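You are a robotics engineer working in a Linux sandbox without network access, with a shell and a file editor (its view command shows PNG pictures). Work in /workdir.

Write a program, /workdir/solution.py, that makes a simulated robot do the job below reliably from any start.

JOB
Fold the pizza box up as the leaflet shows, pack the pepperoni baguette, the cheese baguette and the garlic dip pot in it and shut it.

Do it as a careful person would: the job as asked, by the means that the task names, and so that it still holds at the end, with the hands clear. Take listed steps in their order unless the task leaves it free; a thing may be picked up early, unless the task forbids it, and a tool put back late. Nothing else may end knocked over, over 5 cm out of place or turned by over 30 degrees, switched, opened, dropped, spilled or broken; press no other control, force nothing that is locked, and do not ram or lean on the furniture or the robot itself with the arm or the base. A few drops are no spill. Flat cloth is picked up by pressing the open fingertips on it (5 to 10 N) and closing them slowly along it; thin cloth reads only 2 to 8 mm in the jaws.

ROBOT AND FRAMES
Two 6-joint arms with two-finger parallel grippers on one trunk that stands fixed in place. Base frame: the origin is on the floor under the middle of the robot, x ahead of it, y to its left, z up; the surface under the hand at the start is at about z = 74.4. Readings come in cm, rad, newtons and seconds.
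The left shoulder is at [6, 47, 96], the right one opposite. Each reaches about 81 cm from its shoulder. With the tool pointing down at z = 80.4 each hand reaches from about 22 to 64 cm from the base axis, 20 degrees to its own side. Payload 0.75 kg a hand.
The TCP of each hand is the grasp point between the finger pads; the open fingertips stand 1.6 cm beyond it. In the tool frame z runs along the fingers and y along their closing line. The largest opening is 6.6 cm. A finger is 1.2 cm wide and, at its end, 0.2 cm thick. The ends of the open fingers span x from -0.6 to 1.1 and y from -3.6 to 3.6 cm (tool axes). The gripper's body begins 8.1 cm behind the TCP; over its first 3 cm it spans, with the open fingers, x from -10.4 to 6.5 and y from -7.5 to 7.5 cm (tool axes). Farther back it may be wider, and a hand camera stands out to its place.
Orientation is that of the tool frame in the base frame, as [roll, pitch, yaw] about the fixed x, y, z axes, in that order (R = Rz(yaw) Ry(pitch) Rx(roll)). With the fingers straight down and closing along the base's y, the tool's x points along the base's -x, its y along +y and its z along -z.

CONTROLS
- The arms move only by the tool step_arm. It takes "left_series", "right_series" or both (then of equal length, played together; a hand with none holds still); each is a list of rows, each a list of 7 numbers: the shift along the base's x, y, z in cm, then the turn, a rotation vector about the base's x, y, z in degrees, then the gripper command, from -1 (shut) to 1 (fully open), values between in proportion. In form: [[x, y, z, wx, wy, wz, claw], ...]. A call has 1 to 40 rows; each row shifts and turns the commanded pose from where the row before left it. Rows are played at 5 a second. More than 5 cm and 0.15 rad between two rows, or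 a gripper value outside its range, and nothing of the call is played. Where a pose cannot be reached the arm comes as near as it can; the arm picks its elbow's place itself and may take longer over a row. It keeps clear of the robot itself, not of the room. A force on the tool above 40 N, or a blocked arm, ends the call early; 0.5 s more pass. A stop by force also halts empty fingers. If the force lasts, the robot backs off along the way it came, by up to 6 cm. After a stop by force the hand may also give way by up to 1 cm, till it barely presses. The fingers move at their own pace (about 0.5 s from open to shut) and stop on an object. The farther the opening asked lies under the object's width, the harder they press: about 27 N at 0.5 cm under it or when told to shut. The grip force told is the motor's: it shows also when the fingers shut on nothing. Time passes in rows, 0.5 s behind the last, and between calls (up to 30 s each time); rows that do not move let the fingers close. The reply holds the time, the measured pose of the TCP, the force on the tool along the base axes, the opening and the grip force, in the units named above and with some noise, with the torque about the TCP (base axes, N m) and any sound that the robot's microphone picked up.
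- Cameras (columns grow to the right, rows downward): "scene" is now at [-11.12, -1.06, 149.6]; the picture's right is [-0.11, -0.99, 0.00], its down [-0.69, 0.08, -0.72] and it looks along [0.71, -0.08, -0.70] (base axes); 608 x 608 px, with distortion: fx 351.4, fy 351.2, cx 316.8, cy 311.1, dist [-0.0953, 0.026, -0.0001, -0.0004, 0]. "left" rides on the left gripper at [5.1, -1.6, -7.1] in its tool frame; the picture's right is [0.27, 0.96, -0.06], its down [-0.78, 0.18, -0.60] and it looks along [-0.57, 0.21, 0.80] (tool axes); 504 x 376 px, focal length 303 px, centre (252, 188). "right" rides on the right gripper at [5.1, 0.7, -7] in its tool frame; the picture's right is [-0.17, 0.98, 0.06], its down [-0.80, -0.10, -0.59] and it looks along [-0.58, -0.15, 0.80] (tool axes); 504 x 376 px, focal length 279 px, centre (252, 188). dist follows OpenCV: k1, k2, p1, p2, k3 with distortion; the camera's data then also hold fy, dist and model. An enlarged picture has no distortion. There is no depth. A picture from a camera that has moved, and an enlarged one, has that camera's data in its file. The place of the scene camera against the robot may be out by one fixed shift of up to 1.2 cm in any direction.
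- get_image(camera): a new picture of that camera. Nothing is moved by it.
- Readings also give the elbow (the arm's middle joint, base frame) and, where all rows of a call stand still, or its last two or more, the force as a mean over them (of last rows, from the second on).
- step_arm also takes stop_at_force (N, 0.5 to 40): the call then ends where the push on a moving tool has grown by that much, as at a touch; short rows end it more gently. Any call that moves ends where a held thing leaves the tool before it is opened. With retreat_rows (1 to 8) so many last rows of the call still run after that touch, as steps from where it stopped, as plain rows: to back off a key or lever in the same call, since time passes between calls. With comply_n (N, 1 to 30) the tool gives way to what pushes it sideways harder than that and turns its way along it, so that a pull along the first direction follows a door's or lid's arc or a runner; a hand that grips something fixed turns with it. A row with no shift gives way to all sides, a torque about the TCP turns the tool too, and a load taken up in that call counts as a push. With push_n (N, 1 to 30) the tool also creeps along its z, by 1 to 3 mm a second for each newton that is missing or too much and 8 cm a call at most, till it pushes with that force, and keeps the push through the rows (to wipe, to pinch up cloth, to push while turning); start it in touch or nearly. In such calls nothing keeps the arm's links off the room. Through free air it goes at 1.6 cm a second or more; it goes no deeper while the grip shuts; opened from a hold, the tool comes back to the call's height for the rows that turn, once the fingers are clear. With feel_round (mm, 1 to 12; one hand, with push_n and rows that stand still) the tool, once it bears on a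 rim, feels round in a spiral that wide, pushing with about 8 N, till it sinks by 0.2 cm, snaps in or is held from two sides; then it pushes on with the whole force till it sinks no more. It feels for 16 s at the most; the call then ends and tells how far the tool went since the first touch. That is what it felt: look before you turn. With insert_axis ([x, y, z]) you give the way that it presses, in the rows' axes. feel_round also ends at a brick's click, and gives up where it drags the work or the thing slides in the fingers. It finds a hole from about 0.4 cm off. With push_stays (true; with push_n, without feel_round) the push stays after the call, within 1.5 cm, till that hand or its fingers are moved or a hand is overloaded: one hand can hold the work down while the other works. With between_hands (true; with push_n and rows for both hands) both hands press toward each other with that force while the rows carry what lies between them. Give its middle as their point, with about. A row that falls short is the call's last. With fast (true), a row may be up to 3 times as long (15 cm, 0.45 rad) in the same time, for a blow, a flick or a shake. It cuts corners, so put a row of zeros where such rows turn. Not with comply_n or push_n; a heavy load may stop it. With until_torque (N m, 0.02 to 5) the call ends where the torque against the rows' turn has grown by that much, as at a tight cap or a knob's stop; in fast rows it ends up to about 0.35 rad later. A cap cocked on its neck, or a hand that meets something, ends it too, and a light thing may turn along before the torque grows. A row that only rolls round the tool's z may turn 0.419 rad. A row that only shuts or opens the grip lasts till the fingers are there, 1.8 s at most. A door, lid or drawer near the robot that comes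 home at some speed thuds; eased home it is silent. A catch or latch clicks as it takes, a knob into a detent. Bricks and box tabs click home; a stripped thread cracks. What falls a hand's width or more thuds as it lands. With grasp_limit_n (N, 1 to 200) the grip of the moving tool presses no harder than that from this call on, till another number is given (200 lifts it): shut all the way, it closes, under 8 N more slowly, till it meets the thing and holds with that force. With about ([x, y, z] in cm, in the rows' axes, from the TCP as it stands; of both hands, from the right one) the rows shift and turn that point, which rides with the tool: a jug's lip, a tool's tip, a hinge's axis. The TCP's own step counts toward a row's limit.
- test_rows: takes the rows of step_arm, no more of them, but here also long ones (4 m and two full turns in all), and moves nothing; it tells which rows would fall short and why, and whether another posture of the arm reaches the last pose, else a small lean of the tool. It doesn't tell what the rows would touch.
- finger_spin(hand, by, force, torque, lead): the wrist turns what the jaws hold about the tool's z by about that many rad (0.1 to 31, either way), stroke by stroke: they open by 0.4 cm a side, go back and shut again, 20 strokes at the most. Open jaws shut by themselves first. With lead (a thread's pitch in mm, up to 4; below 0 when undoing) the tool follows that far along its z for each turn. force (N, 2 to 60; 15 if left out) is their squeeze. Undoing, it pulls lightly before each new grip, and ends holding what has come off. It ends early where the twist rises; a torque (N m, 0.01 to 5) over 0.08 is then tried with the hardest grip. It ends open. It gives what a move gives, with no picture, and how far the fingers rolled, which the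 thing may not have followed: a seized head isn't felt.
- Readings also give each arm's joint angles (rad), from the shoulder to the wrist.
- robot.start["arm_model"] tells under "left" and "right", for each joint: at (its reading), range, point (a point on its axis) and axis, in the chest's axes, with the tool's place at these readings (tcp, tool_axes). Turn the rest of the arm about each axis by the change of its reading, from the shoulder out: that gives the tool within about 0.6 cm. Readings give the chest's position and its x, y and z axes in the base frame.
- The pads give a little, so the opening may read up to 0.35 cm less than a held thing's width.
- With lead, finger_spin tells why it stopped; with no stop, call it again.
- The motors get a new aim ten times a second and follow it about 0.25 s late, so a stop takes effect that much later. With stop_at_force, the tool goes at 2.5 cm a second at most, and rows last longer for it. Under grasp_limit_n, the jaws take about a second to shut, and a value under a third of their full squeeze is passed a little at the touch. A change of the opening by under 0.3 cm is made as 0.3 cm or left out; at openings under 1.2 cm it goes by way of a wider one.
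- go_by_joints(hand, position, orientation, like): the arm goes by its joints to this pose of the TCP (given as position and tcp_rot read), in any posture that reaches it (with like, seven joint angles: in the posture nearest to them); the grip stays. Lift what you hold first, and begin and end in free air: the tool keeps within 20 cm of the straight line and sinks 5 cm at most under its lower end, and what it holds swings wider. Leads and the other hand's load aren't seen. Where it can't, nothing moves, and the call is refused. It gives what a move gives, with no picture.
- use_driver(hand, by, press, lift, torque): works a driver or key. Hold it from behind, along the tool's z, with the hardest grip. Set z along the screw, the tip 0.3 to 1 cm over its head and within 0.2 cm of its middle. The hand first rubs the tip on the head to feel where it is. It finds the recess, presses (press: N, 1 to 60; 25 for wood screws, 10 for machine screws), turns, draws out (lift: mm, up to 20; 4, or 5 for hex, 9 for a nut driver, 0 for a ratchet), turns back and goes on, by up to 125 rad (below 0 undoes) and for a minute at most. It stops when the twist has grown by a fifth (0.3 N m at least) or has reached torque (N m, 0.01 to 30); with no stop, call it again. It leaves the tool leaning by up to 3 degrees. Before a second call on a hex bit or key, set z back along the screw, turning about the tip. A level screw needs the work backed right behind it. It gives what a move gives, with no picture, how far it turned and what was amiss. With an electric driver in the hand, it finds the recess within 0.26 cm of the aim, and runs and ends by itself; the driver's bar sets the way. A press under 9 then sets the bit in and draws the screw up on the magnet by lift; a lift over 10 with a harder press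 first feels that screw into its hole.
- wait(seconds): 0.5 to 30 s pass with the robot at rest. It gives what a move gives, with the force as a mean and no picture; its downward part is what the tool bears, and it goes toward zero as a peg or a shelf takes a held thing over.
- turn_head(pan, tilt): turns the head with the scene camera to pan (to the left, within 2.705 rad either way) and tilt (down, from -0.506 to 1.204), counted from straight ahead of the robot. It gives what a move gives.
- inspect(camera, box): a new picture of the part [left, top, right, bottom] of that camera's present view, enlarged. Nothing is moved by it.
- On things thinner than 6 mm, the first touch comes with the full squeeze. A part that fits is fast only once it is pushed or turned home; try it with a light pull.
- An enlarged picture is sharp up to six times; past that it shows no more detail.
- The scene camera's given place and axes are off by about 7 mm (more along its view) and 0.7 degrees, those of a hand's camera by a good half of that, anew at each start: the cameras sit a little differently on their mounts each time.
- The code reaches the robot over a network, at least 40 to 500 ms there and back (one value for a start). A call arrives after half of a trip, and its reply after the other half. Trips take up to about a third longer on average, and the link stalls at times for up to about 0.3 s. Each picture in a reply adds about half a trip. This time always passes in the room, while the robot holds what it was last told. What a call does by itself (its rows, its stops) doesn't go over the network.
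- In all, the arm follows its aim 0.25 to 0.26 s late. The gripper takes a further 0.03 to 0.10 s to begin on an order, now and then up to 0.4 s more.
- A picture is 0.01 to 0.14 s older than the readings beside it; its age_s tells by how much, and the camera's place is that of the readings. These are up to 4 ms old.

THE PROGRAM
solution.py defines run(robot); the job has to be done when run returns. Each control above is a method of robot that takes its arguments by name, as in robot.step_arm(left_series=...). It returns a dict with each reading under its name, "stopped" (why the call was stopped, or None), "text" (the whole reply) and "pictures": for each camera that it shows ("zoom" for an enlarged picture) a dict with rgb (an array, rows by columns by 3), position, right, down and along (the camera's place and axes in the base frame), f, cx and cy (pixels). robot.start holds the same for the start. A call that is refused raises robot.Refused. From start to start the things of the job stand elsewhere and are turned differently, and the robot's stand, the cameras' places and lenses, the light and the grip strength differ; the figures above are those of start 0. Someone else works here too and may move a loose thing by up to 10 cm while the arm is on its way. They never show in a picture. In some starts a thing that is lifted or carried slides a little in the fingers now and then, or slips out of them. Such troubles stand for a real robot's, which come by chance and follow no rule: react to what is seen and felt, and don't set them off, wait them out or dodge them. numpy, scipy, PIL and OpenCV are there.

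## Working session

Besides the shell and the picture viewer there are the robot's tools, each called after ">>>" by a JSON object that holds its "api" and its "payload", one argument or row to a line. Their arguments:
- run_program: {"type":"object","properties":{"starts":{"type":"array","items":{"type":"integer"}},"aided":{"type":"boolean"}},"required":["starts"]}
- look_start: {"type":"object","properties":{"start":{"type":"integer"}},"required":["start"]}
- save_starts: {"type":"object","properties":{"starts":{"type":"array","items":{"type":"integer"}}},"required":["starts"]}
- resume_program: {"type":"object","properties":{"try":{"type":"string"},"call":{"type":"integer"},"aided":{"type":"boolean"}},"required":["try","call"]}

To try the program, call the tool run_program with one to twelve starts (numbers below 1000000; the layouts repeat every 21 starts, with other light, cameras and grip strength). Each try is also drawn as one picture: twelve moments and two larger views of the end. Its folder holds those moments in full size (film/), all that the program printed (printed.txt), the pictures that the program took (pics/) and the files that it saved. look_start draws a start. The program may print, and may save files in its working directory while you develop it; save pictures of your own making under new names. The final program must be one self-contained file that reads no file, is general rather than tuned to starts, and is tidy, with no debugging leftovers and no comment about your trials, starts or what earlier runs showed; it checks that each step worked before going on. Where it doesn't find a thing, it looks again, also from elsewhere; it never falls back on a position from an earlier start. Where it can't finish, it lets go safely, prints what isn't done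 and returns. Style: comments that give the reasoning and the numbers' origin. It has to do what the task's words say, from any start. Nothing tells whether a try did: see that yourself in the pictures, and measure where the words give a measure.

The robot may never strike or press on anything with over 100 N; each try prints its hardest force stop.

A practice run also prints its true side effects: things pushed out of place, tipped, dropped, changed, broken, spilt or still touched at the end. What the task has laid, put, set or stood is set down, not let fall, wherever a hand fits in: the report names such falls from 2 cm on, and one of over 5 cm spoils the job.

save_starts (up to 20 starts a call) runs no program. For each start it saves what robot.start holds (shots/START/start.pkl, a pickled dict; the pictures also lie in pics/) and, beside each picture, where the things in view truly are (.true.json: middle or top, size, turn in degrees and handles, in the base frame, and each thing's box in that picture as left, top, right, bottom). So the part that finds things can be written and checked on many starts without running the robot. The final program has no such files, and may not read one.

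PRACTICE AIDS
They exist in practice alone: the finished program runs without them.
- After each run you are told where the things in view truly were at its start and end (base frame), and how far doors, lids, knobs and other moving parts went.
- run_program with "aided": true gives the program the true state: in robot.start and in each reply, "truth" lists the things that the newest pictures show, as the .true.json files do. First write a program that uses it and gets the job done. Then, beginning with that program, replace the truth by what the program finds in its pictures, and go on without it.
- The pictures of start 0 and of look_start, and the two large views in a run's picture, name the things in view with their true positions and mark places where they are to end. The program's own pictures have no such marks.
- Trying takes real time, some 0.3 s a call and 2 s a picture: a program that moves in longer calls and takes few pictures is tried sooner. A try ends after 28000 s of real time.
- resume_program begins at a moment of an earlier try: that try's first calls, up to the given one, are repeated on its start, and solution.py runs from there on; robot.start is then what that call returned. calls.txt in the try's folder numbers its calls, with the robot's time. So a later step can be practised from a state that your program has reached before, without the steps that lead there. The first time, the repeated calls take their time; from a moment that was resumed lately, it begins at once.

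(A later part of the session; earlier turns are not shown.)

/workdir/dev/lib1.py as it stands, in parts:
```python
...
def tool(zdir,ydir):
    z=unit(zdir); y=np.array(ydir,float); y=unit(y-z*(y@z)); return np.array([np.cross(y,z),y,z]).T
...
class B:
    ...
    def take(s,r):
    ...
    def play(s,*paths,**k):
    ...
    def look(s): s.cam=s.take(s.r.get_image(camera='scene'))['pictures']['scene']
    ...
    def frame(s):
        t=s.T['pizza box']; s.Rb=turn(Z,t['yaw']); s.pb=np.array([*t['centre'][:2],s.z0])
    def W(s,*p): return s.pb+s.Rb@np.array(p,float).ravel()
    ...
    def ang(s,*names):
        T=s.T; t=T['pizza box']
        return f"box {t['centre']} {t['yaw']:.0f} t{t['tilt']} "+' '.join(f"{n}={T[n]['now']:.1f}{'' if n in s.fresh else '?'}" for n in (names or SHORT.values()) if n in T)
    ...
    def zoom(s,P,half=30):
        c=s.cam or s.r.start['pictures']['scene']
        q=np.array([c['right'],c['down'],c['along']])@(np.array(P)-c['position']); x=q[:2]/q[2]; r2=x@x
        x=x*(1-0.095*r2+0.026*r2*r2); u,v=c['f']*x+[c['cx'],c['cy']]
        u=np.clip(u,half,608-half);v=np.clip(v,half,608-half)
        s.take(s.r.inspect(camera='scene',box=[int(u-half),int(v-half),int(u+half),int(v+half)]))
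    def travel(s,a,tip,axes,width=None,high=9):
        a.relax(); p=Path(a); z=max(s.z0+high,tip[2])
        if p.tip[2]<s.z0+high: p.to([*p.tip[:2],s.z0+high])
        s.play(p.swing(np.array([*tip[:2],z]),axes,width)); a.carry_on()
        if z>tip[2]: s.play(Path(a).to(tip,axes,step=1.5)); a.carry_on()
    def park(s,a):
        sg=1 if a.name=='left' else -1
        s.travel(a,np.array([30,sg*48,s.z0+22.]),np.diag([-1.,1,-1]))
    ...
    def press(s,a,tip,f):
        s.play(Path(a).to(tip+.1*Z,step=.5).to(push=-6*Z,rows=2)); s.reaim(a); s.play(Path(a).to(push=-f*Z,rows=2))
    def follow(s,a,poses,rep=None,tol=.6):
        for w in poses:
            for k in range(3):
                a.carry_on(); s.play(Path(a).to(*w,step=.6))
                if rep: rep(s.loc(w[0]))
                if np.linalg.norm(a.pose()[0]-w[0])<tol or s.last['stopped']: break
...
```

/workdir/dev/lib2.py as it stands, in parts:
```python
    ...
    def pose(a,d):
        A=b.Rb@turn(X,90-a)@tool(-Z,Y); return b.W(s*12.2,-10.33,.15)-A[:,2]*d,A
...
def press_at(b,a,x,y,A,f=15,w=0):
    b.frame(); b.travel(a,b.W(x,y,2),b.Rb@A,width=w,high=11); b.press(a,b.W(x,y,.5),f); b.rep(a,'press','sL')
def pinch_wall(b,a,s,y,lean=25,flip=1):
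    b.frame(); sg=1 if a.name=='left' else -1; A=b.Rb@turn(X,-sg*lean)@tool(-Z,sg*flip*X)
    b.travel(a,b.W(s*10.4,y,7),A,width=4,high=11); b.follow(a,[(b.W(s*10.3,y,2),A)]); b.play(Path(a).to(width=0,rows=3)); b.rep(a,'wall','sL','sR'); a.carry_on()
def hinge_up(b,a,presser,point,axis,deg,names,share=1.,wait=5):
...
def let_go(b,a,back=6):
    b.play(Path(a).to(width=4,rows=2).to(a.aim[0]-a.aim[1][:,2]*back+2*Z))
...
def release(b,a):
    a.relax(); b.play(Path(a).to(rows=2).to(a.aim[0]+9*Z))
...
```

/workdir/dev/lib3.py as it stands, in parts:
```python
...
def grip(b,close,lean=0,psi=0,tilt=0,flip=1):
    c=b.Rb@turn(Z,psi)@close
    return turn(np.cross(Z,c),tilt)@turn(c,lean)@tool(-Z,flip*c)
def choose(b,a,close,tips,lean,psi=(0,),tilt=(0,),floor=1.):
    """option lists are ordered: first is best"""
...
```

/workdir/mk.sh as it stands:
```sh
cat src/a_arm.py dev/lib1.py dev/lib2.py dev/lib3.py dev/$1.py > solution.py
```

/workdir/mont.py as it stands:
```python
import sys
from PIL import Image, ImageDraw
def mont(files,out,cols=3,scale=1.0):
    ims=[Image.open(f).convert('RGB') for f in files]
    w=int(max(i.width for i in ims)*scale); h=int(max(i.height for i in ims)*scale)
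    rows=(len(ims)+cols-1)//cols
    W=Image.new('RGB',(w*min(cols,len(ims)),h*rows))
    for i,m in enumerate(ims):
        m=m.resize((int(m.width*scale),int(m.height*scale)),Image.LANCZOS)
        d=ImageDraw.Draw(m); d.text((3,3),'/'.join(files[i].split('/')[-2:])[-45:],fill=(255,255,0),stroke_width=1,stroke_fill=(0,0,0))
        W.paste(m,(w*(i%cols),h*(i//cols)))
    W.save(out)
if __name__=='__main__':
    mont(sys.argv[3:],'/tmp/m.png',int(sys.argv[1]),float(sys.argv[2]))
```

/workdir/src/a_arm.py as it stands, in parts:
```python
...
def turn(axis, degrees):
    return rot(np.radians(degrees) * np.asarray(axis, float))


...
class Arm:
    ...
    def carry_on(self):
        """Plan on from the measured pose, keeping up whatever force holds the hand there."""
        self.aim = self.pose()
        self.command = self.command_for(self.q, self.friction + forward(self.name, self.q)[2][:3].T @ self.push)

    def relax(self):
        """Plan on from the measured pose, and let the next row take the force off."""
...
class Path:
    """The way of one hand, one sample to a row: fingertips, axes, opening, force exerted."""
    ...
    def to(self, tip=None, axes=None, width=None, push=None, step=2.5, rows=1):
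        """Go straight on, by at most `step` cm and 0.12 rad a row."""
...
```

View /tmp/m.png

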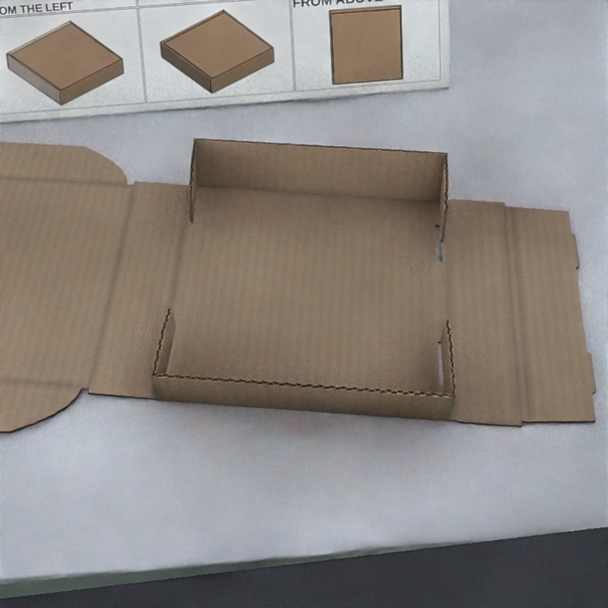

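```bash
cd /workdir && cat >> dev/lib3.py <<'E'
def hold(b,a,x,y,f=16,lean=(35,30,40),w=4):
    b.frame(); sg=1 if a.name=='left' else -1
    A=choose(b,a,X,[b.W(x,y,.5)],[-sg*l for l in lean],(0,15*sg,30*sg))
    b.travel(a,b.W(x,y,2),A,width=w,high=9); b.press(a,b.W(x,y,.5),f); b.rep(a,'hold','sL')
FW=('fw','top','in','sL','sR','feL','feR')
def raise_front(b,a):
    b.frame(); ey=b.Rb[:,1]
    def rep(t): print(t,(b.Rb.T@a.force).round(0),b.Rb.T@(a.pose()[0]-a.aim[0]),a.opening,b.ang(*FW))
    A0=choose(b,a,Y,[b.W(0,-20,3)],[0],[0],[35]); sg=np.sign(A0[:,1]@ey)
    def at(y,z,tilt,w=6,f=-1): A=turn(b.Rb[:,0],tilt-35)@A0; return b.W(0,y,z)-f*sg*A[:,1]*w/2,A,w
    print(b.Rb.T@A0[:,2])
    b.travel(a,*at(-22.3,1.5,35)); b.follow(a,[at(-20,.8,35)]); a.carry_on(); p=Path(a)
    for t,r,tilt in ((15,9.2,35),(30,8.8,30),(45,8.5,20)): p.to(*at(-10.66-r*np.cos(np.radians(t)),r*np.sin(np.radians(t)),tilt),step=.8)
    b.play(p); rep('45'); a.carry_on(); p=Path(a)
    for t,r,tilt in ((60,8.5,10),(75,8.7,0),(90,8.9,0)): p.to(*at(-10.66-r*np.cos(np.radians(t)),r*np.sin(np.radians(t)),tilt),step=.8)
    b.play(p); rep('90')
    for t in (20,40,60,80,100):
        a.carry_on(); t=np.radians(t); b.play(Path(a).to(*at(-10.5+4.2*np.sin(t),5.1+4.2*np.cos(t),0,3),push=4*(ey*np.cos(t)-Z*np.sin(t)),step=.5)); rep(round(np.degrees(t)))
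    b.zoom(b.W(0,-10,3),60)
    a.relax(); b.play(Path(a).to(*at(-8,8,0,3),step=1).to(*at(-13,9,0,3),step=1).to(*at(-16,12,0,3))); rep('off')
def roll_over(b,a):
    b.frame(); ey=b.Rb[:,1]
    def rep(t): print(t,(b.Rb.T@a.force).round(0),b.Rb.T@(a.pose()[0]-a.aim[0]),a.opening,b.ang(*FW))
    A0=choose(b,a,Y,[b.W(0,-20,3)],[0],[0],[35]); sg=np.sign(A0[:,1]@ey)
    def at(y,z,tilt,w=6,f=1): A=turn(b.Rb[:,0],tilt-35)@A0; return b.W(0,y,z)-f*sg*A[:,1]*w/2,A,w
    b.travel(a,*at(-17,6.5,20),high=12); p=Path(a)
    for y,z in ((-13,7),(-10,7.5),(-8,7.3)): p.to(*at(y,z,20),step=.8)
    b.play(p); rep('in')
    for y,z,t,w in ((-6.6,6.3,20,6),(-6.2,5.1,20,5.6),(-6.4,4,15,5),(-6.6,3,10,4.5),(-7.2,2,5,3.8),(-8,1.3,0,2.9),(-9.8,1.3,0,1),(-10.3,1.3,0,0)):
        a.carry_on(); b.play(Path(a).to(*at(y,z,t,w),push=-4*Z*(z>2.5),step=.5,rows=3)); rep((y,z))
    b.zoom(b.W(0,-10,3),60)
    a.relax(); b.play(Path(a).to(width=3,rows=3).to(a.aim[0]+8*Z)); rep('off')
E
sed -i 's/return turn(np.cross(Z,c),tilt)@turn(c,lean)/return turn(np.cross(Z,c) if close[0] else np.cross(c,Z),tilt)@turn(c,lean)/' dev/lib3.py
cat > dev/e24.py <<'E'
def run(robot):
    b=B(robot,0,74.38); b.look(); b.frame(); L,R=b.L,b.R
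    press_at(b,R,0,-12.4,turn(X,30)@tool(-Z,-X))
    pinch_wall(b,L,-1,5,lean=40); hinge_up(b,L,R,(0,-10.66),X,35,FW+('bw','lid'),share=.8); let_go(b,L)
    hold(b,L,0,2); b.look()
    raise_front(b,R); b.look(); roll_over(b,R)
    release(b,L); b.park(R); b.park(L); b.look(); print(b.ang()); b.zoom(b.pb,90); b.look()
E
sh mk.sh e24
```

```text
(no output)
```

>>> {"api": "resume_program", "payload": {
  "try": "036_start0",
  "call": 140,
  "aided": true
}}

```text
start 0: the program ran to its end; ended at 533 s after 51 calls; force stops 4, the hardest at 40 N; side effects: none; picture: runs/037_start0/film.png
truly, at the start (base frame, cm): pizza box middle [41.9, -10.1, 74.5], turned -8.0 degrees; pepperoni baguette middle [44.8, -55.5, 75.6], turned -104.0 degrees; pizza box inside top [41.9, -10.0, 74.7], turned -8.0 degrees; cheese baguette middle [33.3, -50.2, 75.6], turned -112.0 degrees; garlic dip pot middle [41.2, 39.2, 75.5], turned -126.0 degrees; pizza box left back ear middle [31.2, 4.5, 74.5], turned to 0.0 degrees (shut 90.0, open 0.0); pizza box left side middle [29.4, -8.4, 74.5], turned to 0.0 degrees (shut 90.0, open 0.0); pizza box back wall middle [43.6, 2.8, 74.5], turned to -0.0 degrees (shut 90.0, open 0.0); pizza box left lid wing middle [33.9, 17.1, 74.5], turned to 0.0 degrees (shut 90.0, open 0.0); pizza box inner wall middle [39.3, -28.5, 74.5], turned to 0.0 degrees (shut 90.0, open 0.0); pizza box wall top middle [39.7, -25.8, 74.5], turned to 0.0 degrees (shut 90.0, open 0.0); baking tray middle [40.0, -52.2, 74.9], turned 73.0 degrees; pizza box front wall middle [40.1, -23.1, 74.5], turned to -0.0 degrees (shut 90.0, open 0.0); pizza box lid middle [45.3, 15.2, 74.5], turned to 0.0 degrees (shut 90.0, open 0.0); pizza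 box left front ear middle [27.6, -21.6, 74.5], turned to -0.0 degrees (shut 90.0, open 0.0); pizza box right back ear middle [56.0, 1.1, 74.5], turned to 0.0 degrees (shut 90.0, open 0.0)
truly, at the end (base frame, cm): pizza box middle [45.3, 1.2, 74.5], turned -17.0 degrees; pepperoni baguette middle [44.8, -55.5, 75.6], turned -104.0 degrees; pizza box inside top [45.3, 1.3, 74.7], turned -17.0 degrees; cheese baguette middle [33.3, -50.2, 75.6], turned -112.0 degrees; garlic dip pot middle [41.2, 39.2, 75.5], turned -126.0 degrees; baking tray middle [40.0, -52.2, 74.9], turned 73.0 degrees; pizza box left lid wing middle [41.6, 29.4, 75.0], turned to 1.3 degrees (shut 90.0, open 0.0); pizza box lid flap middle [56.1, 37.3, 75.1], turned to 0.2 degrees (shut 90.0, open 0.0); pizza box lid middle [52.6, 25.7, 74.9], turned to -1.9 degrees (shut 90.0, open 0.0); pizza box inner wall middle [41.0, -13.3, 81.0], turned to 1.3 degrees (shut 90.0, open 0.0); pizza box left back ear middle [40.2, 13.3, 77.6], turned to 92.4 degrees (shut 90.0, open 0.0); pizza box wall top middle [41.4, -11.9, 78.8], turned to 1.1 degrees (shut 90.0, open 0.0)
truly, parts that move: pizza box left back ear turns from 90 (shut) to 0 (open) degrees: 0 at the start, -1.2 to 172 on the way, 92.4 at the end; pizza box left side turns from 90 (shut) to 0 (open) degrees: 0 at the start, 0 to 98.4 on the way, 72.3 at the end; pizza box back wall turns from 90 (shut) to 0 (open) degrees: -0 at the start, -0 to 4.4 on the way, 2.9 at the end; pizza box left lid wing turns from 90 (shut) to 0 (open) degrees: 0 at the start, 0 to 1.4 on the way, 1.3 at the end; pizza box inner wall turns from 90 (shut) to 0 (open) degrees: 0 at the start, 0 to 9.7 on the way, 1.3 at the end; pizza box wall top turns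 from 90 (shut) to 0 (open) degrees: 0 at the start, 0 to 11.3 on the way, 1.1 at the end; pizza box front wall turns from 90 (shut) to 0 (open) degrees: -0 at the start, -0 to 99.1 on the way, 55 at the end; pizza box lid turns from 90 (shut) to 0 (open) degrees: 0 at the start, -2.6 to 0 on the way, -1.9 at the end
-16 t2 fw=57.5 top=1.5 in=1.4 sL=72.3 sR=74.9 feL=93.4 feR=91.9
  chose right (0, 0, 35, 1, np.float64(0.0))
STOP stopped in row 4 (right hand): the force on the tool passed its limit at 40 N (the readings are from after the stop) (hand on the other arm); the comm
in [-7. -9.  1.] [-0.09 -0.14 -0.31] 5.95 box [44.5, -1.3, 74.6] -17 t0 fw=54.2 top=0.5 in=0.7 sL=72.3 sR=74.9 feL=93.3 feR=91.8
(-6.6, 6.3) [ -7. -11.   2.] [-0.17 -0.51 -0.9 ] 5.95 box [44.5, -1.1, 74.6] -17 t0 fw=55.3 top=0.5 in=0.7 sL=72.3 sR=74.9 feL=93.3 feR=91.8
(-6.2, 5.1) [ -6. -12.   3.] [ 0.14  0.01 -0.04] 5.66 box [44.8, -0.5, 74.7] -16 t1 fw=56.4 top=0.5 in=0.7 sL=72.3 sR=74.9 feL=93.3 feR=91.8
(-6.4, 4) [ -5. -11.   3.] [-0.05  0.    0.13] 5.18 box [44.8, -0.3, 74.7] -17 t1 fw=57.8 top=0.5 in=0.7 sL=72.3 sR=74.9 feL=93.3 feR=91.8
(-6.6, 3) [ -5. -12.   2.] [ 0.03 -0.01  0.31] 4.4 box [44.9, 0.0, 74.7] -17 t1 fw=59.1 top=0.6 in=0.7 sL=72.3 sR=74.9 feL=93.3 feR=91.8
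(-7.2, 2) [-2. -3.  3.] [-0.05  0.39  1.15] 3.78 box [45.0, 0.3, 74.8] -17 t1 fw=59.5 top=0.6 in=0.7 sL=72.3 sR=74.9 feL=93.3 feR=91.7
  ! right hand out of reach, approached as far as the arm can row 1 (row 1: the arm would meet the other arm; short by 0.4 cm and 0.052 rad)
STOP right hand out of reach, approached as far as the arm can
(-8, 1.3) [ -6. -11.   4.] [0. 0. 0.] 3.47 box [45.0, 0.5, 74.8] -17 t1 fw=59.1 top=0.6 in=0.7 sL=72.3 sR=74.9 feL=93.3 feR=91.7
  ! right hand out of reach, approached as far as the arm can row 1 (row 1: the arm would meet the other arm; short by 0.3 cm and 0.035 rad)
STOP right hand out of reach, approached as far as the arm can
(-9.8, 1.3) [-2. -5.  2.] [0. 0. 0.] 2.5 box [45.2, 0.9, 74.8] -16 t1 fw=59.7 top=0.7 in=0.7 sL=72.3 sR=74.9 feL=93.2 feR=91.7
  ! right hand out of reach, approached as far as the arm can row 2 (row 2: the arm would meet the other arm; short by 0.4 cm and 0.035 rad)
STOP right hand out of reach, approached as far as the arm can
(-10.3, 1.3) [-5. -8.  2.] [0. 0. 0.] 0.64 box [45.1, 0.7, 74.7] -17 t1 fw=66.3 top=1.1 in=1.3 sL=72.3 sR=74.9 feL=93.2 feR=91.6
STOP stopped in row 7 (right hand): the force on the tool passed its limit at 40 N (the readings are from after the stop) (hand on the other arm); the comm
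off [3. 5. 1.] [0. 0. 0.] 3.04 box [45.2, 0.9, 74.8] -16 t2 fw=56.6 top=1.1 in=1.3 sL=72.3 sR=74.9 feL=93.2 feR=91.6
box [45.3, 1.2, 74.5] -17 t0 sL=72.3? sR=74.9? feL=93.1? feR=91.6? beL=92.4 beR=93.5? fw=55.0? top=1.1 in=1.3 bw=2.9? lid=-1.9 wL=1.3 flap=0.2
```

```bash
cd /workdir && head -26 runs/037_start0/printed.txt | cut -c1-220; grep -n -E "get_image|inspect" runs/037_start0/calls.txt | tail -8; ls runs/037_start0/film runs/037_start0/pics; python3 mont.py 2 0.8 $(ls runs/037_start0/pics/*zoom*.png | head -2)
```

```text
press [  0.19 -12.37   0.7 ] e [-0.01 -0.   -0.01] F [-6. -4. 30.] w 0.0 box [42.5, -9.7, 74.5] -11 t0 sL=79.1
wall [-10.05   4.85   2.2 ] e [ 0.25 -0.15  0.2 ] F [-2.  2.  5.] w 0.19 box [42.6, -9.8, 74.5] -12 t0 sL=90.2 sR=76.0
up [-9.99  1.62  9.81] e [ 0.06  0.75 -0.92] F [-14.  18.  -1.] w 0.19 box [42.3, -11.2, 79.9] -12 t30 fw=30.4 top=0.3 in=1.1 sL=91.3 sR=76.0 feL=92.7 feR=91.2 bw=1.4 lid=-1.4?
down [-10.28   5.04   2.22] e [-0.23  0.21 -0.12] F [ 4. -2.  7.] w 0.19 box [42.5, -9.6, 74.5] -12 t0 fw=14.1 top=0.3 in=1.1 sL=90.1 sR=76.0 feL=92.7 feR=91.2 bw=1.7 lid=-1.4?
  chose left (-35, 0, 0, 1, np.float64(0.0))
hold [0.02 1.99 0.56] e [ 0.02  0.02 -0.03] F [-5.  3. 29.] w 4.03 box [42.5, -9.7, 74.5] -12 t0 sL=83.3
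  chose right (0, 0, 35, 1, np.float64(0.0))
[-0.    0.57 -0.82]
45 [-8. -9.  1.] [ 0.07 -0.52 -0.18] 6.06 box [42.5, -9.7, 74.5] -12 t0 fw=37.4 top=7.7 in=6.6 sL=83.3 sR=76.0 feL=92.7 feR=91.2
90 [ -8. -13.  -0.] [ 0.21  0.   -0.16] 6.06 box [42.5, -9.6, 74.5] -12 t0 fw=85.5 top=6.8 in=5.8 sL=83.3 sR=76.0 feL=92.7 feR=91.2
20 [11.  9. -4.] [-0.08  0.42 -0.05] 3.02 box [42.5, -9.6, 74.5] -12 t0 fw=94.4 top=11.3 in=9.3 sL=80.0 sR=76.0 feL=122.9 feR=108.0
40 [-12. -24.  11.] [ 0.39 -0.6   0.58] 2.99 box [42.7, -9.5, 74.5] -11 t0 fw=95.0 top=11.0 in=9.3 sL=78.7 sR=75.9 feL=124.4 feR=113.4
STOP stopped in row 5 (right hand): the force on the tool passed its limit at 40 N (the readings are from after the stop) (hand on the other arm); the comm
60 [5. 6. 0.] [0. 0. 0.] 2.99 box [43.4, -8.9, 74.5] -11 t0 fw=95.8 top=11.3 in=9.7 sL=77.5 sR=75.8 feL=126.7 feR=120.4
80 [ -2. -13.   8.] [ 1.1  -1.15 -0.05] 3.04 box [44.1, -7.6, 74.5] -13 t0 fw=99.1 top=5.2 in=2.1 sL=73.4 sR=75.7 feL=134.7 feR=141.1
100 [-1.  0.  6.] [-1.65  0.67 -0.53] 2.98 box [43.7, -4.1, 74.5] -17 t0 fw=83.1 top=1.5 in=1.4 sL=72.3 sR=74.9 feL=97.4 feR=97.1
STOP stopped in row 7 (right hand): the force on the tool passed its limit at 40 N (the readings are from after the stop) (hand on the other arm); the comm
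off [-6. -9.  3.] [0. 0. 0.] 2.96 box [44.2, -2.5, 74.9] -16 t2 fw=57.5 top=1.5 in=1.4 sL=72.3 sR=74.9 feL=93.4 feR=91.9
  chose right (0, 0, 35, 1, np.float64(0.0))
STOP stopped in row 4 (right hand): the force on the tool passed its limit at 40 N (the readings are from after the stop) (hand on the other arm); the comm
in [-7. -9.  1.] [-0.09 -0.14 -0.31] 5.95 box [44.5, -1.3, 74.6] -17 t0 fw=54.2 top=0.5 in=0.7 sL=72.3 sR=74.9 feL=93.3 feR=91.8
(-6.6, 6.3) [ -7. -11.   2.] [-0.17 -0.51 -0.9 ] 5.95 box [44.5, -1.1, 74.6] -17 t0 fw=55.3 top=0.5 in=0.7 sL=72.3 sR=74.9 feL=93.3 feR=91.8
(-6.2, 5.1) [ -6. -12.   3.] [ 0.14  0.01 -0.04] 5.66 box [44.8, -0.5, 74.7] -16 t1 fw=56.4 top=0.5 in=0.7 sL=72.3 sR=74.9 feL=93.3 feR=91.8
(-6.4, 4) [ -5. -11.   3.] [-0.05  0.    0.13] 5.18 box [44.8, -0.3, 74.7] -17 t1 fw=57.8 top=0.5 in=0.7 sL=72.3 sR=74.9 feL=93.3 feR=91.8
(-6.6, 3) [ -5. -12.   2.] [ 0.03 -0.01  0.31] 4.4 box [44.9, 0.0, 74.7] -17 t1 fw=59.1 top=0.6 in=0.7 sL=72.3 sR=74.9 feL=93.3 feR=91.8
(-7.2, 2) [-2. -3.  3.] [-0.05  0.39  1.15] 3.78 box [45.0, 0.3, 74.8] -17 t1 fw=59.5 top=0.6 in=0.7 sL=72.3 sR=74.9 feL=93.3 feR=91.7
141:141 419.5 s get_image
159:159 468.0 s get_image
170:170 491.5 s inspect
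172:172 494.5 s get_image
184:184 515.8 s inspect
189:189 531.1 s get_image
190:190 531.8 s inspect
191:191 532.5 s get_image
runs/037_start0/film:
00_257s.png
01_286s.png
02_301s.png
03_336s.png
04_375s.png
05_397s.png
06_420s.png
07_450s.png
08_494s.png
09_521s.png
10_531s.png
11_533s.png

runs/037_start0/pics:
174_scene.json
174_scene.png
175_scene.json
175_scene.png
194_scene.json
194_scene.png
205_zoom.json
205_zoom.png
208_scene.json
208_scene.png
220_zoom.json
220_zoom.png
226_scene.json
226_scene.png
227_zoom.json
227_zoom.png
228_scene.json
228_scene.png
```

View /tmp/m.png

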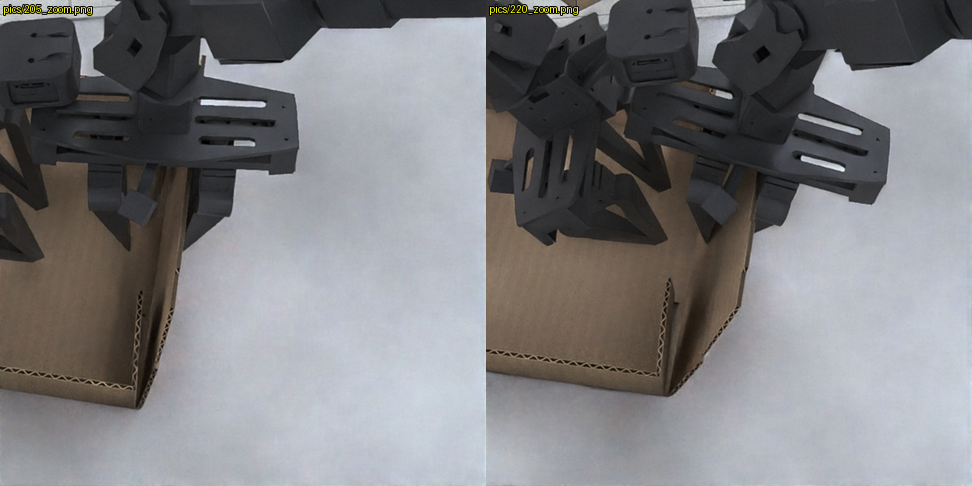

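```bash
cd /workdir && cat >> dev/lib3.py <<'E'
def raise_front(b,a):
    b.frame(); ey=b.Rb[:,1]
    def rep(t): print(t,(b.Rb.T@a.force).round(0),b.Rb.T@(a.pose()[0]-a.aim[0]),a.opening,b.ang(*FW))
    A0=choose(b,a,Y,[b.W(0,-20,3)],[0],[0],[35]); sg=np.sign(A0[:,1]@ey)
    def at(y,z,tilt,w=6,f=-1): A=turn(b.Rb[:,0],tilt-35)@A0; return b.W(0,y,z)-f*sg*A[:,1]*w/2,A,w
    b.travel(a,*at(-22.3,1.5,35)); b.follow(a,[at(-20,.8,35)]); a.carry_on(); p=Path(a)
    for t,r,tilt in ((15,9.2,35),(30,8.8,30),(45,8.5,25),(60,8,25),(75,7,25),(88,6,25)): p.to(*at(-10.66-r*np.cos(np.radians(t)),r*np.sin(np.radians(t)),tilt),step=.8)
    b.play(p); rep('90'); a.relax(); b.play(Path(a).to(*at(-17,5,25),step=1.2).to(*at(-20,12,25))); rep('off')
def roll_over(b,a,r=3.9):
    b.frame(); ey=b.Rb[:,1]
    def rep(t): print(t,(b.Rb.T@a.force).round(0),b.Rb.T@(a.pose()[0]-a.aim[0]),a.opening,b.ang(*FW))
    A0=choose(b,a,Y,[b.W(0,-20,3)],[0],[0],[35]); sg=np.sign(A0[:,1]@ey)
    def at(y,z,tilt,w=6,f=1): A=turn(b.Rb[:,0],tilt-35)@A0; return b.W(0,y,z)-f*sg*A[:,1]*w/2,A,w
    b.travel(a,*at(-20,5.5,25),high=12); p=Path(a)
    for t in np.radians([38,50,62,75,88]): p.to(*at(-11-8.6*np.cos(t),9*np.sin(t),25),step=.8)
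    b.play(p); rep('in')
    for d in (15,30,50,70,90,110,130,150,165,180):
        t=np.radians(d); h=min(t/2,np.pi/2) if d>90 else t/2; h=min(t,np.pi/2)
        y=-10.66+.69*np.sin(h)+r*np.sin(t)-.25*np.cos(t); z=4.95+.69*np.cos(h)+r*np.cos(t)+.25*np.sin(t)
        tilt=np.interp(d,[90,150],[25,0]); w=6 if d<90 else (y+10.95)/np.cos(np.radians(tilt))
        a.carry_on(); b.play(Path(a).to(*at(y,z,tilt,w),push=5*(ey*max(np.cos(t),0)-Z*np.sin(t)),step=.5,rows=3)); rep(d)
        if d==110: b.zoom(b.W(0,-10,3),60)
    b.play(Path(a).to(width=0,rows=4)); rep('shut')
    a.relax(); b.play(Path(a).to(width=3,rows=3).to(a.aim[0]+8*Z)); rep('off')
E
cat > dev/e25.py <<'E'
def run(robot):
    b=B(robot,0,74.38); b.look(); b.frame(); L,R=b.L,b.R
    release(b,L); hold(b,L,0,3,lean=(45,)); b.play(Path(L).to(push=L.push-3*b.Rb[:,1])); b.look()
    raise_front(b,R); b.look(); roll_over(b,R)
    release(b,L); b.park(R); b.park(L); b.look(); print(b.ang()); b.zoom(b.pb,90); b.look()
E
sh mk.sh e25
```

```text
(no output)
```

>>> {"api": "resume_program", "payload": {
  "try": "037_start0",
  "call": 159,
  "aided": true
}}

```text
start 0: the program ran to its end; ended at 545 s after 36 calls; force stops 5, the hardest at 42 N; side effects: none; picture: runs/038_start0/film.png
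truly, at the start (base frame, cm): pizza box middle [41.9, -10.1, 74.5], turned -8.0 degrees; pepperoni baguette middle [44.8, -55.5, 75.6], turned -104.0 degrees; pizza box inside top [41.9, -10.0, 74.7], turned -8.0 degrees; cheese baguette middle [33.3, -50.2, 75.6], turned -112.0 degrees; garlic dip pot middle [41.2, 39.2, 75.5], turned -126.0 degrees; pizza box left back ear middle [31.2, 4.5, 74.5], turned to 0.0 degrees (shut 90.0, open 0.0); pizza box left side middle [29.4, -8.4, 74.5], turned to 0.0 degrees (shut 90.0, open 0.0); pizza box back wall middle [43.6, 2.8, 74.5], turned to -0.0 degrees (shut 90.0, open 0.0); pizza box left lid wing middle [33.9, 17.1, 74.5], turned to 0.0 degrees (shut 90.0, open 0.0); pizza box inner wall middle [39.3, -28.5, 74.5], turned to 0.0 degrees (shut 90.0, open 0.0); pizza box wall top middle [39.7, -25.8, 74.5], turned to 0.0 degrees (shut 90.0, open 0.0); baking tray middle [40.0, -52.2, 74.9], turned 73.0 degrees; pizza box front wall middle [40.1, -23.1, 74.5], turned to -0.0 degrees (shut 90.0, open 0.0); pizza box lid middle [45.3, 15.2, 74.5], turned to 0.0 degrees (shut 90.0, open 0.0); pizza box left front ear middle [27.6, -21.6, 74.5], turned to -0.0 degrees (shut 90.0, open 0.0); pizza box right back ear middle [56.0, 1.1, 74.5], turned to 0.0 degrees (shut 90.0, open 0.0)
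truly, at the end (base frame, cm): pizza box middle [43.9, -7.2, 74.5], turned -11.0 degrees; pepperoni baguette middle [44.8, -55.5, 75.6], turned -104.0 degrees; pizza box inside top [44.0, -7.0, 74.7], turned -11.0 degrees; cheese baguette middle [33.3, -50.2, 75.6], turned -112.0 degrees; garlic dip pot middle [41.2, 39.2, 75.5], turned -126.0 degrees; baking tray middle [40.0, -52.2, 74.9], turned 73.0 degrees; pizza box inner wall middle [41.6, -19.8, 81.6], turned to 3.9 degrees (shut 90.0, open 0.0); pizza box lid flap middle [50.9, 29.9, 74.8], turned to 0.0 degrees (shut 90.0, open 0.0); pizza box left lid wing middle [37.3, 20.5, 74.8], turned to 1.3 degrees (shut 90.0, open 0.0); pizza box front wall middle [41.7, -18.9, 76.6], turned to 57.3 degrees (shut 90.0, open 0.0); pizza box left front ear middle [34.5, -15.7, 77.5], turned to 93.6 degrees (shut 90.0, open 0.0); pizza box right front ear middle [49.7, -18.6, 77.5], turned to 92.0 degrees (shut 90.0, open 0.0); pizza box lid middle [48.6, 18.0, 74.8], turned to -2.4 degrees (shut 90.0, open 0.0)
truly, parts that move: pizza box left back ear turns from 90 (shut) to 0 (open) degrees: 0 at the start, 0 to 94.2 on the way, 92.5 at the end; pizza box left side turns from 90 (shut) to 0 (open) degrees: 0 at the start, 0 to 91.3 on the way, 78.9 at the end; pizza box back wall turns from 90 (shut) to 0 (open) degrees: -0 at the start, -0 to 2.6 on the way, 2.6 at the end; pizza box left lid wing turns from 90 (shut) to 0 (open) degrees: 0 at the start, 0 to 1.3 on the way, 1.3 at the end; pizza box inner wall turns from 90 (shut) to 0 (open) degrees: 0 at the start, 0 to 14.9 on the way, 3.9 at the end; pizza box wall top turns from 90 (shut) to 0 (open) degrees: 0 at the start, 0 to 69.3 on the way, 38.1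 at the end; pizza box front wall turns from 90 (shut) to 0 (open) degrees: -0 at the start, -0 to 99.6 on the way, 57.3 at the end; pizza box lid turns from 90 (shut) to 0 (open) degrees: 0 at the start, -2.4 to 0 on the way, -2.4 at the end
p=4.7 in=3.9 sL=83.3 sR=76.0 feL=92.7 feR=91.2
15 [-6. -8.  3.] [-0.39  0.74  0.12] 5.98 box [42.5, -9.6, 74.5] -11 t0 fw=92.3 top=11.0 in=9.3 sL=83.0 sR=76.0 feL=109.4 feR=98.4
30 [-7. -9.  4.] [-0.15  0.21 -0.01] 6.02 box [42.5, -9.6, 74.5] -11 t0 fw=94.4 top=13.9 in=11.9 sL=79.9 sR=76.0 feL=123.1 feR=108.3
50 [-6. -8.  7.] [ 0.04 -0.17 -0.08] 6.03 box [42.5, -9.6, 74.5] -11 t0 fw=99.0 top=21.5 in=12.9 sL=73.7 sR=75.5 feL=134.8 feR=140.4
70 [-4. -5.  8.] [ 0.1  -0.18 -0.05] 6.08 box [42.5, -9.6, 74.5] -11 t0 fw=99.6 top=43.0 in=12.9 sL=72.7 sR=74.4 feL=135.3 feR=139.6
90 [-11. -15.  26.] [ 0.19 -0.28  0.82] 5.42 box [42.5, -9.6, 74.5] -11 t0 fw=99.6 top=51.7 in=14.9 sL=73.7 sR=73.9 feL=131.5 feR=139.1
STOP stopped in row 3 (right hand): the force on the tool passed its limit at 42 N (the readings are from after the stop); the commanded pose is now the me
110 [7. 4. 2.] [0. 0. 0.] 5.15 box [42.7, -9.5, 74.5] -11 t0 fw=99.0 top=54.1 in=14.6 sL=74.0 sR=73.6 feL=133.1 feR=134.5
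STOP stopped in row 6 (right hand): the force on the tool passed its limit at 40 N (the readings are from after the stop); the commanded pose is now the me
130 [6. 6. 1.] [0. 0. 0.] 4.26 box [43.2, -9.0, 74.5] -11 t0 fw=99.5 top=56.0 in=14.6 sL=74.4 sR=73.7 feL=137.9 feR=138.7
STOP stopped in row 9 (right hand): the force on the tool passed its limit at 40 N (the readings are from after the stop); the commanded pose is now the me
150 [5. 6. 2.] [0. 0. 0.] 3.2 box [43.3, -8.8, 74.5] -11 t0 fw=99.3 top=58.1 in=14.2 sL=74.8 sR=75.5 feL=140.8 feR=141.6
STOP stopped in row 11 (right hand): the force on the tool passed its limit at 40 N (the readings are from after the stop); the commanded pose is now the m
165 [3. 2. 5.] [0. 0. 0.] 2.91 box [43.4, -8.8, 74.5] -11 t0 fw=98.2 top=63.0 in=11.9 sL=76.6 sR=76.7 feL=141.8 feR=141.6
180 [ 0.  8. 34.] [0.92 3.31 4.45] 1.3 box [43.4, -8.9, 74.5] -11 t0 fw=97.0 top=67.5 in=9.0 sL=78.5 sR=78.6 feL=140.1 feR=140.0
STOP stopped in row 3 (right hand): the force on the tool passed its limit at 40 N (the readings are from after the stop); the commanded pose is now the me
shut [3. 6. 1.] [0. 0. 0.] 0.83 box [43.4, -8.8, 74.5] -11 t0 fw=95.8 top=69.3 in=8.0 sL=79.0 sR=79.1 feL=137.8 feR=137.6
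off [ 2.  2. -7.] [0.35 0.39 0.25] 2.98 box [43.9, -7.2, 74.5] -11 t0 fw=57.3 top=38.1 in=3.9 sL=78.9 sR=79.1 feL=93.6 feR=92.1
box [43.9, -7.2, 74.5] -11 t0 sL=78.9? sR=79.1? feL=93.6 feR=92.0 beL=92.5? fw=57.3 top=38.1 in=3.9 bw=2.6? lid=-2.4 wL=1.3 wR=1.3? flap=0.0
```

```bash
cd /workdir && head -9 runs/038_start0/printed.txt | cut -c1-220; grep -n -E "get_image|inspect" runs/038_start0/calls.txt | tail -8; python3 mont.py 2 0.9 $(ls runs/038_start0/pics/*zoom*.png | head -2)
```

```text
  chose left (-45, 0, 0, 1, np.float64(0.0))
hold [0.25 3.01 0.68] e [ 0.12  0.03 -0.03] F [ 3. -4. 24.] w 3.98 box [42.5, -9.7, 74.5] -12 t0 sL=83.3
  chose right (0, 0, 35, 1, np.float64(0.0))
90 [-6. -7.  5.] [ 0.47 -0.56 -0.18] 6.06 box [42.5, -9.7, 74.5] -12 t0 fw=81.9 top=3.4 in=1.9 sL=83.3 sR=76.0 feL=92.7 feR=91.2
off [ 2.  3. -6.] [-0.23  0.74  0.49] 6.03 box [42.5, -9.6, 74.5] -12 t0 fw=38.9 top=1.3 in=1.4 sL=83.3 sR=76.0 feL=92.7 feR=91.2
  chose right (0, 0, 35, 1, np.float64(0.0))
in [-7. -7.  2.] [ 0.32 -0.24 -0.26] 6.0 box [42.5, -9.6, 74.5] -11 t0 fw=82.8 top=4.7 in=3.9 sL=83.3 sR=76.0 feL=92.7 feR=91.2
15 [-6. -8.  3.] [-0.39  0.74  0.12] 5.98 box [42.5, -9.6, 74.5] -11 t0 fw=92.3 top=11.0 in=9.3 sL=83.0 sR=76.0 feL=109.4 feR=98.4
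30 [-7. -9.  4.] [-0.15  0.21 -0.01] 6.02 box [42.5, -9.6, 74.5] -11 t0 fw=94.4 top=13.9 in=11.9 sL=79.9 sR=76.0 feL=123.1 feR=108.3
159:159 468.0 s get_image
160:160 468.7 s get_image
167:167 480.6 s get_image
173:173 495.9 s get_image
183:183 514.6 s inspect
193:193 543.1 s get_image
194:194 543.8 s inspect
195:195 544.5 s get_image
```

View /tmp/m.png

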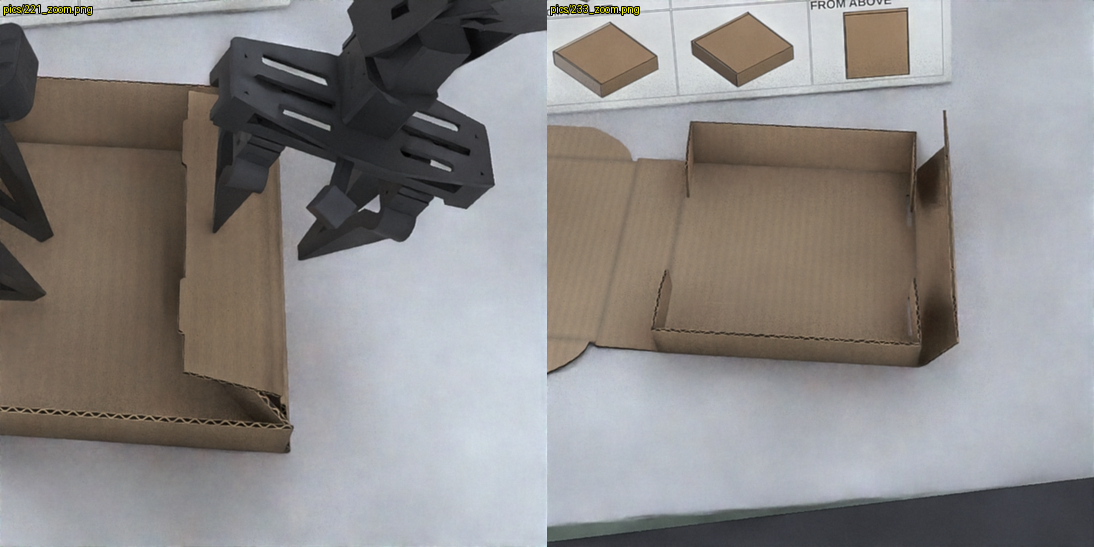

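```bash
cd /workdir && cat >> dev/lib3.py <<'E'
def chain(fw,top,inn,r,out=0):
    p=np.array([-10.66,.15]); t=0
    for a,l in ((fw,4.8),(top,.69),(inn,r)): t+=np.radians(a); p=p+l*np.array([-np.cos(t),np.sin(t)])
    return p-out*np.array([np.sin(t),np.cos(t)])
def front_tools(b,a):
    b.frame(); ey=b.Rb[:,1]
    def rep(t): print(t,(b.Rb.T@a.force).round(0),b.Rb.T@(a.pose()[0]-a.aim[0]),a.opening,b.ang(*FW)[10:])
    A0=choose(b,a,Y,[b.W(0,-20,3)],[0],[0],[35]); sg=np.sign(A0[:,1]@ey)
    def at(y,z,tilt,w=6,f=0): A=turn(b.Rb[:,0],tilt-35)@A0; return b.W(0,y,z)-f*sg*A[:,1]*w/2,A,w
    return rep,at,ey
def crease_front(b,a,wait=20):
    rep,at,ey=front_tools(b,a)
    b.travel(a,*at(-22.3,1.5,35,6,-1)); b.follow(a,[at(-20,.8,35,6,-1)]); a.carry_on(); p=Path(a)
    for t,r in ((15,9.2),(30,8.8),(42,8.5),(50,8.3)): p.to(*at(*chain(t,0,0,r-5.5),35,5,-1),step=.8)
    b.play(p.to(*at(*chain(53,0,0,2),37,1),rows=4)); rep('up')
    b.follow(a,[at(*chain(53,0,0,.45),37,1)],tol=.2); a.carry_on(); b.play(Path(a).to(width=0,rows=3)); rep('pinch')
    for fw,top,inn in ((40,10,35),(25,12,63),(12,14,94)):
        a.carry_on(); b.play(Path(a).to(*at(*chain(fw,top,inn,.45),90-fw-top-inn,0),push=-4*Z,step=.4)); rep(fw)
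    b.take(b.r.wait(seconds=wait)); b.zoom(b.W(0,-10,3),90); a.carry_on()
    b.play(Path(a).to(*at(*chain(35,8,77,.45),-30,0),push=0*Z,step=.5).to(*at(*chain(62,4,54,.45),-30,0),push=3*ey,step=.5)); rep('raised'); a.relax()
    b.play(Path(a).to(*at(*chain(32,4,54,.45),0,0),step=.7).to(width=3,rows=2).to(*at(*chain(32,4,54,6),0,3))); rep('off')
def roll_over(b,a,r=3.7):
    rep,at,ey=front_tools(b,a); b.look(); now=[b.T[n]['now'] for n in FW[:3]]; print(now)
    b.travel(a,*at(*chain(*now,r,1.5),25,6,1),high=11); p=Path(a).to(*at(*chain(*now,r,.4),25,6,1),step=.5)
    for s in ((50,8,62),(70,12,66),(84,14,70)): p.to(*at(*chain(*s,r,.3),25,6,1),push=3*ey-Z,step=.6)
    b.play(p); rep('in')
    for top,inn,tilt in ((18,78,25),(30,85,20),(45,88,12),(62,90,4),(76,90,0),(90,90,0)):
        y,z=chain(88,top,inn,r,.2); w=(y+10.95)/np.cos(np.radians(tilt))
        a.carry_on(); b.play(Path(a).to(*at(y,z,tilt,w,1),push=-6*Z*np.sin(np.radians(top+inn)),step=.5,rows=3)); rep(top+inn)
        if b.last['stopped']: break
    b.zoom(b.W(0,-10,3),60)
    b.play(Path(a).to(width=0,rows=4)); rep('shut')
    a.relax(); b.play(Path(a).to(width=3,rows=3).to(a.aim[0]+8*Z)); rep('off')
E
cat > dev/e26.py <<'E'
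def run(robot):
    b=B(robot,0,74.38); b.look(); b.frame(); L,R=b.L,b.R
    crease_front(b,R); roll_over(b,R)
    release(b,L); b.park(R); b.park(L); b.look(); print(b.ang()); b.zoom(b.pb,90); b.look()
E
sh mk.sh e26
```

```text
(no output)
```

>>> {"api": "resume_program", "payload": {
  "try": "038_start0",
  "call": 167,
  "aided": true
}}

```text
start 0: the program ran to its end; ended at 562 s after 29 calls; force stops 1, the hardest at 42 N; side effects: none; picture: runs/039_start0/film.png
truly, at the start (base frame, cm): pizza box middle [41.9, -10.1, 74.5], turned -8.0 degrees; pepperoni baguette middle [44.8, -55.5, 75.6], turned -104.0 degrees; pizza box inside top [41.9, -10.0, 74.7], turned -8.0 degrees; cheese baguette middle [33.3, -50.2, 75.6], turned -112.0 degrees; garlic dip pot middle [41.2, 39.2, 75.5], turned -126.0 degrees; pizza box left back ear middle [31.2, 4.5, 74.5], turned to 0.0 degrees (shut 90.0, open 0.0); pizza box left side middle [29.4, -8.4, 74.5], turned to 0.0 degrees (shut 90.0, open 0.0); pizza box back wall middle [43.6, 2.8, 74.5], turned to -0.0 degrees (shut 90.0, open 0.0); pizza box left lid wing middle [33.9, 17.1, 74.5], turned to 0.0 degrees (shut 90.0, open 0.0); pizza box inner wall middle [39.3, -28.5, 74.5], turned to 0.0 degrees (shut 90.0, open 0.0); pizza box wall top middle [39.7, -25.8, 74.5], turned to 0.0 degrees (shut 90.0, open 0.0); baking tray middle [40.0, -52.2, 74.9], turned 73.0 degrees; pizza box front wall middle [40.1, -23.1, 74.5], turned to -0.0 degrees (shut 90.0, open 0.0); pizza box lid middle [45.3, 15.2, 74.5], turned to 0.0 degrees (shut 90.0, open 0.0); pizza box left front ear middle [27.6, -21.6, 74.5], turned to -0.0 degrees (shut 90.0, open 0.0); pizza box right back ear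 middle [56.0, 1.1, 74.5], turned to 0.0 degrees (shut 90.0, open 0.0)
truly, at the end (base frame, cm): pizza box middle [43.2, -8.0, 74.5], turned -11.0 degrees; pepperoni baguette middle [44.8, -55.5, 75.6], turned -104.0 degrees; pizza box inside top [43.3, -7.8, 74.7], turned -11.0 degrees; cheese baguette middle [33.3, -50.2, 75.6], turned -112.0 degrees; garlic dip pot middle [41.2, 39.2, 75.5], turned -126.0 degrees; baking tray middle [40.0, -52.2, 74.9], turned 73.0 degrees; pizza box inner wall middle [40.3, -22.9, 79.6], turned to 61.7 degrees (shut 90.0, open 0.0); pizza box wall top middle [40.3, -22.9, 77.1], turned to 5.4 degrees (shut 90.0, open 0.0); pizza box front wall middle [40.8, -20.5, 75.7], turned to 28.8 degrees (shut 90.0, open 0.0); pizza box lid flap middle [50.5, 29.0, 74.6], turned to 0.0 degrees (shut 90.0, open 0.0); pizza box left front ear middle [33.9, -16.5, 77.3], turned to 93.2 degrees (shut 90.0, open 0.0); pizza box left lid wing middle [36.9, 19.7, 74.7], turned to 1.3 degrees (shut 90.0, open 0.0); pizza box right front ear middle [49.0, -19.6, 77.6], turned to 91.7 degrees (shut 90.0, open 0.0); pizza box lid middle [48.2, 17.1, 74.7], turned to -2.6 degrees (shut 90.0, open 0.0)
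truly, parts that move: pizza box left back ear turns from 90 (shut) to 0 (open) degrees: 0 at the start, 0 to 92.6 on the way, 92.5 at the end; pizza box left side turns from 90 (shut) to 0 (open) degrees: 0 at the start, 0 to 88.2 on the way, 83.3 at the end; pizza box back wall turns from 90 (shut) to 0 (open) degrees: -0 at the start, -0 to 2.2 on the way, 2.2 at the end; pizza box left lid wing turns from 90 (shut) to 0 (open) degrees: 0 at the start, 0 to 1.3 on the way, 1.3 at the end; pizza box inner wall turns from 90 (shut) to 0 (open) degrees: 0 at the start, 0 to 110.4 on the way, 61.7 at the end; pizza box wall top turns from 90 (shut) to 0 (open) degrees: 0 at the start, 0 to 17.2 on the way, 5.4 at the end; pizza box front wall turns from 90 (shut) to 0 (open) degrees: -0 at the start, -0 to 62.8 on the way, 28.8 at the end; pizza box lid turns from 90 (shut) to 0 (open) degrees: 0 at the start, -2.6 to 0 on the way, -2.6 at the end
  chose right (0, 0, 35, 1, np.float64(0.0))
up [ 2. -1.  3.] [ 0.19 -0.31 -0.05] 0.98  -9.7, 74.5] -12 t0 fw=43.5 top=5.5 in=4.6 sL=83.3 sR=76.0 feL=92.7 feR=91.2
pinch [-0. -3. -1.] [0.02 0.09 0.07] 0.19  -9.6, 74.5] -12 t0 fw=51.0 top=2.5 in=0.6 sL=83.3 sR=76.0 feL=92.7 feR=91.2
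40 [-4. -6.  5.] [ 0.03 -0.08 -0.07] 0.21  -9.6, 74.5] -12 t0 fw=37.6 top=17.2 in=27.5 sL=83.3 sR=76.0 feL=92.7 feR=91.2
25 [-3. -7.  6.] [ 0.08 -0.02  0.02] 0.19  -9.6, 74.5] -12 t0 fw=23.5 top=17.2 in=56.9 sL=83.3 sR=76.0 feL=92.7 feR=91.2
12 [-3. -7.  6.] [ 0.1  -0.01 -0.11] 0.19  -9.6, 74.5] -12 t0 fw=9.3 top=15.1 in=93.8 sL=83.3 sR=76.0 feL=92.7 feR=91.2
raised [ -6. -15.   2.] [-0.01  0.16  0.13] 0.19  -9.6, 74.5] -12 t0 fw=62.8 top=6.5 in=50.2 sL=83.3 sR=76.0 feL=92.7 feR=91.2
off [ 1.  1. -7.] [-0.02  0.12 -0.04] 2.99  -9.6, 74.5] -12 t0 fw=28.7 top=5.6 in=53.2 sL=83.3 sR=76.0 feL=92.7 feR=91.2
  chose right (0, 0, 35, 1, np.float64(0.0))
[28.7, 5.6, 53.2]
in [-14. -21.  18.] [ 0.04 -0.33  0.17] 6.1  -9.6, 74.5] -12 t0 fw=39.2 top=15.3 in=110.4 sL=88.2 sR=76.4 feL=96.7 feR=96.6
STOP stopped in row 4 (right hand): the force on the tool passed its limit at 42 N (the readings are from after the stop); the commanded pose is now the me
96 [-0. -3.  2.] [0. 0. 0.] 4.86  -9.2, 74.5] -11 t0 fw=36.9 top=12.5 in=108.3 sL=83.8 sR=76.4 feL=95.1 feR=93.3
shut [ 2. -0.  1.] [0.11 0.01 0.03] 0.0  -8.1, 74.5] -11 t0 fw=23.5 top=11.9 in=105.7 sL=83.3 sR=76.4 feL=93.2 feR=91.7
off [ 0.  2. -7.] [0.02 0.24 0.16] 2.99  -8.0, 74.5] -11 t0 fw=28.8 top=5.4 in=61.7 sL=83.3 sR=76.4 feL=93.2 feR=91.7
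box [43.2, -8.0, 74.5] -11 t0 sL=83.3? sR=76.4? feL=93.2 feR=91.7 beL=92.5? fw=28.8 top=5.4 in=61.7 bw=2.2? lid=-2.6 wL=1.3 flap=0.0
```

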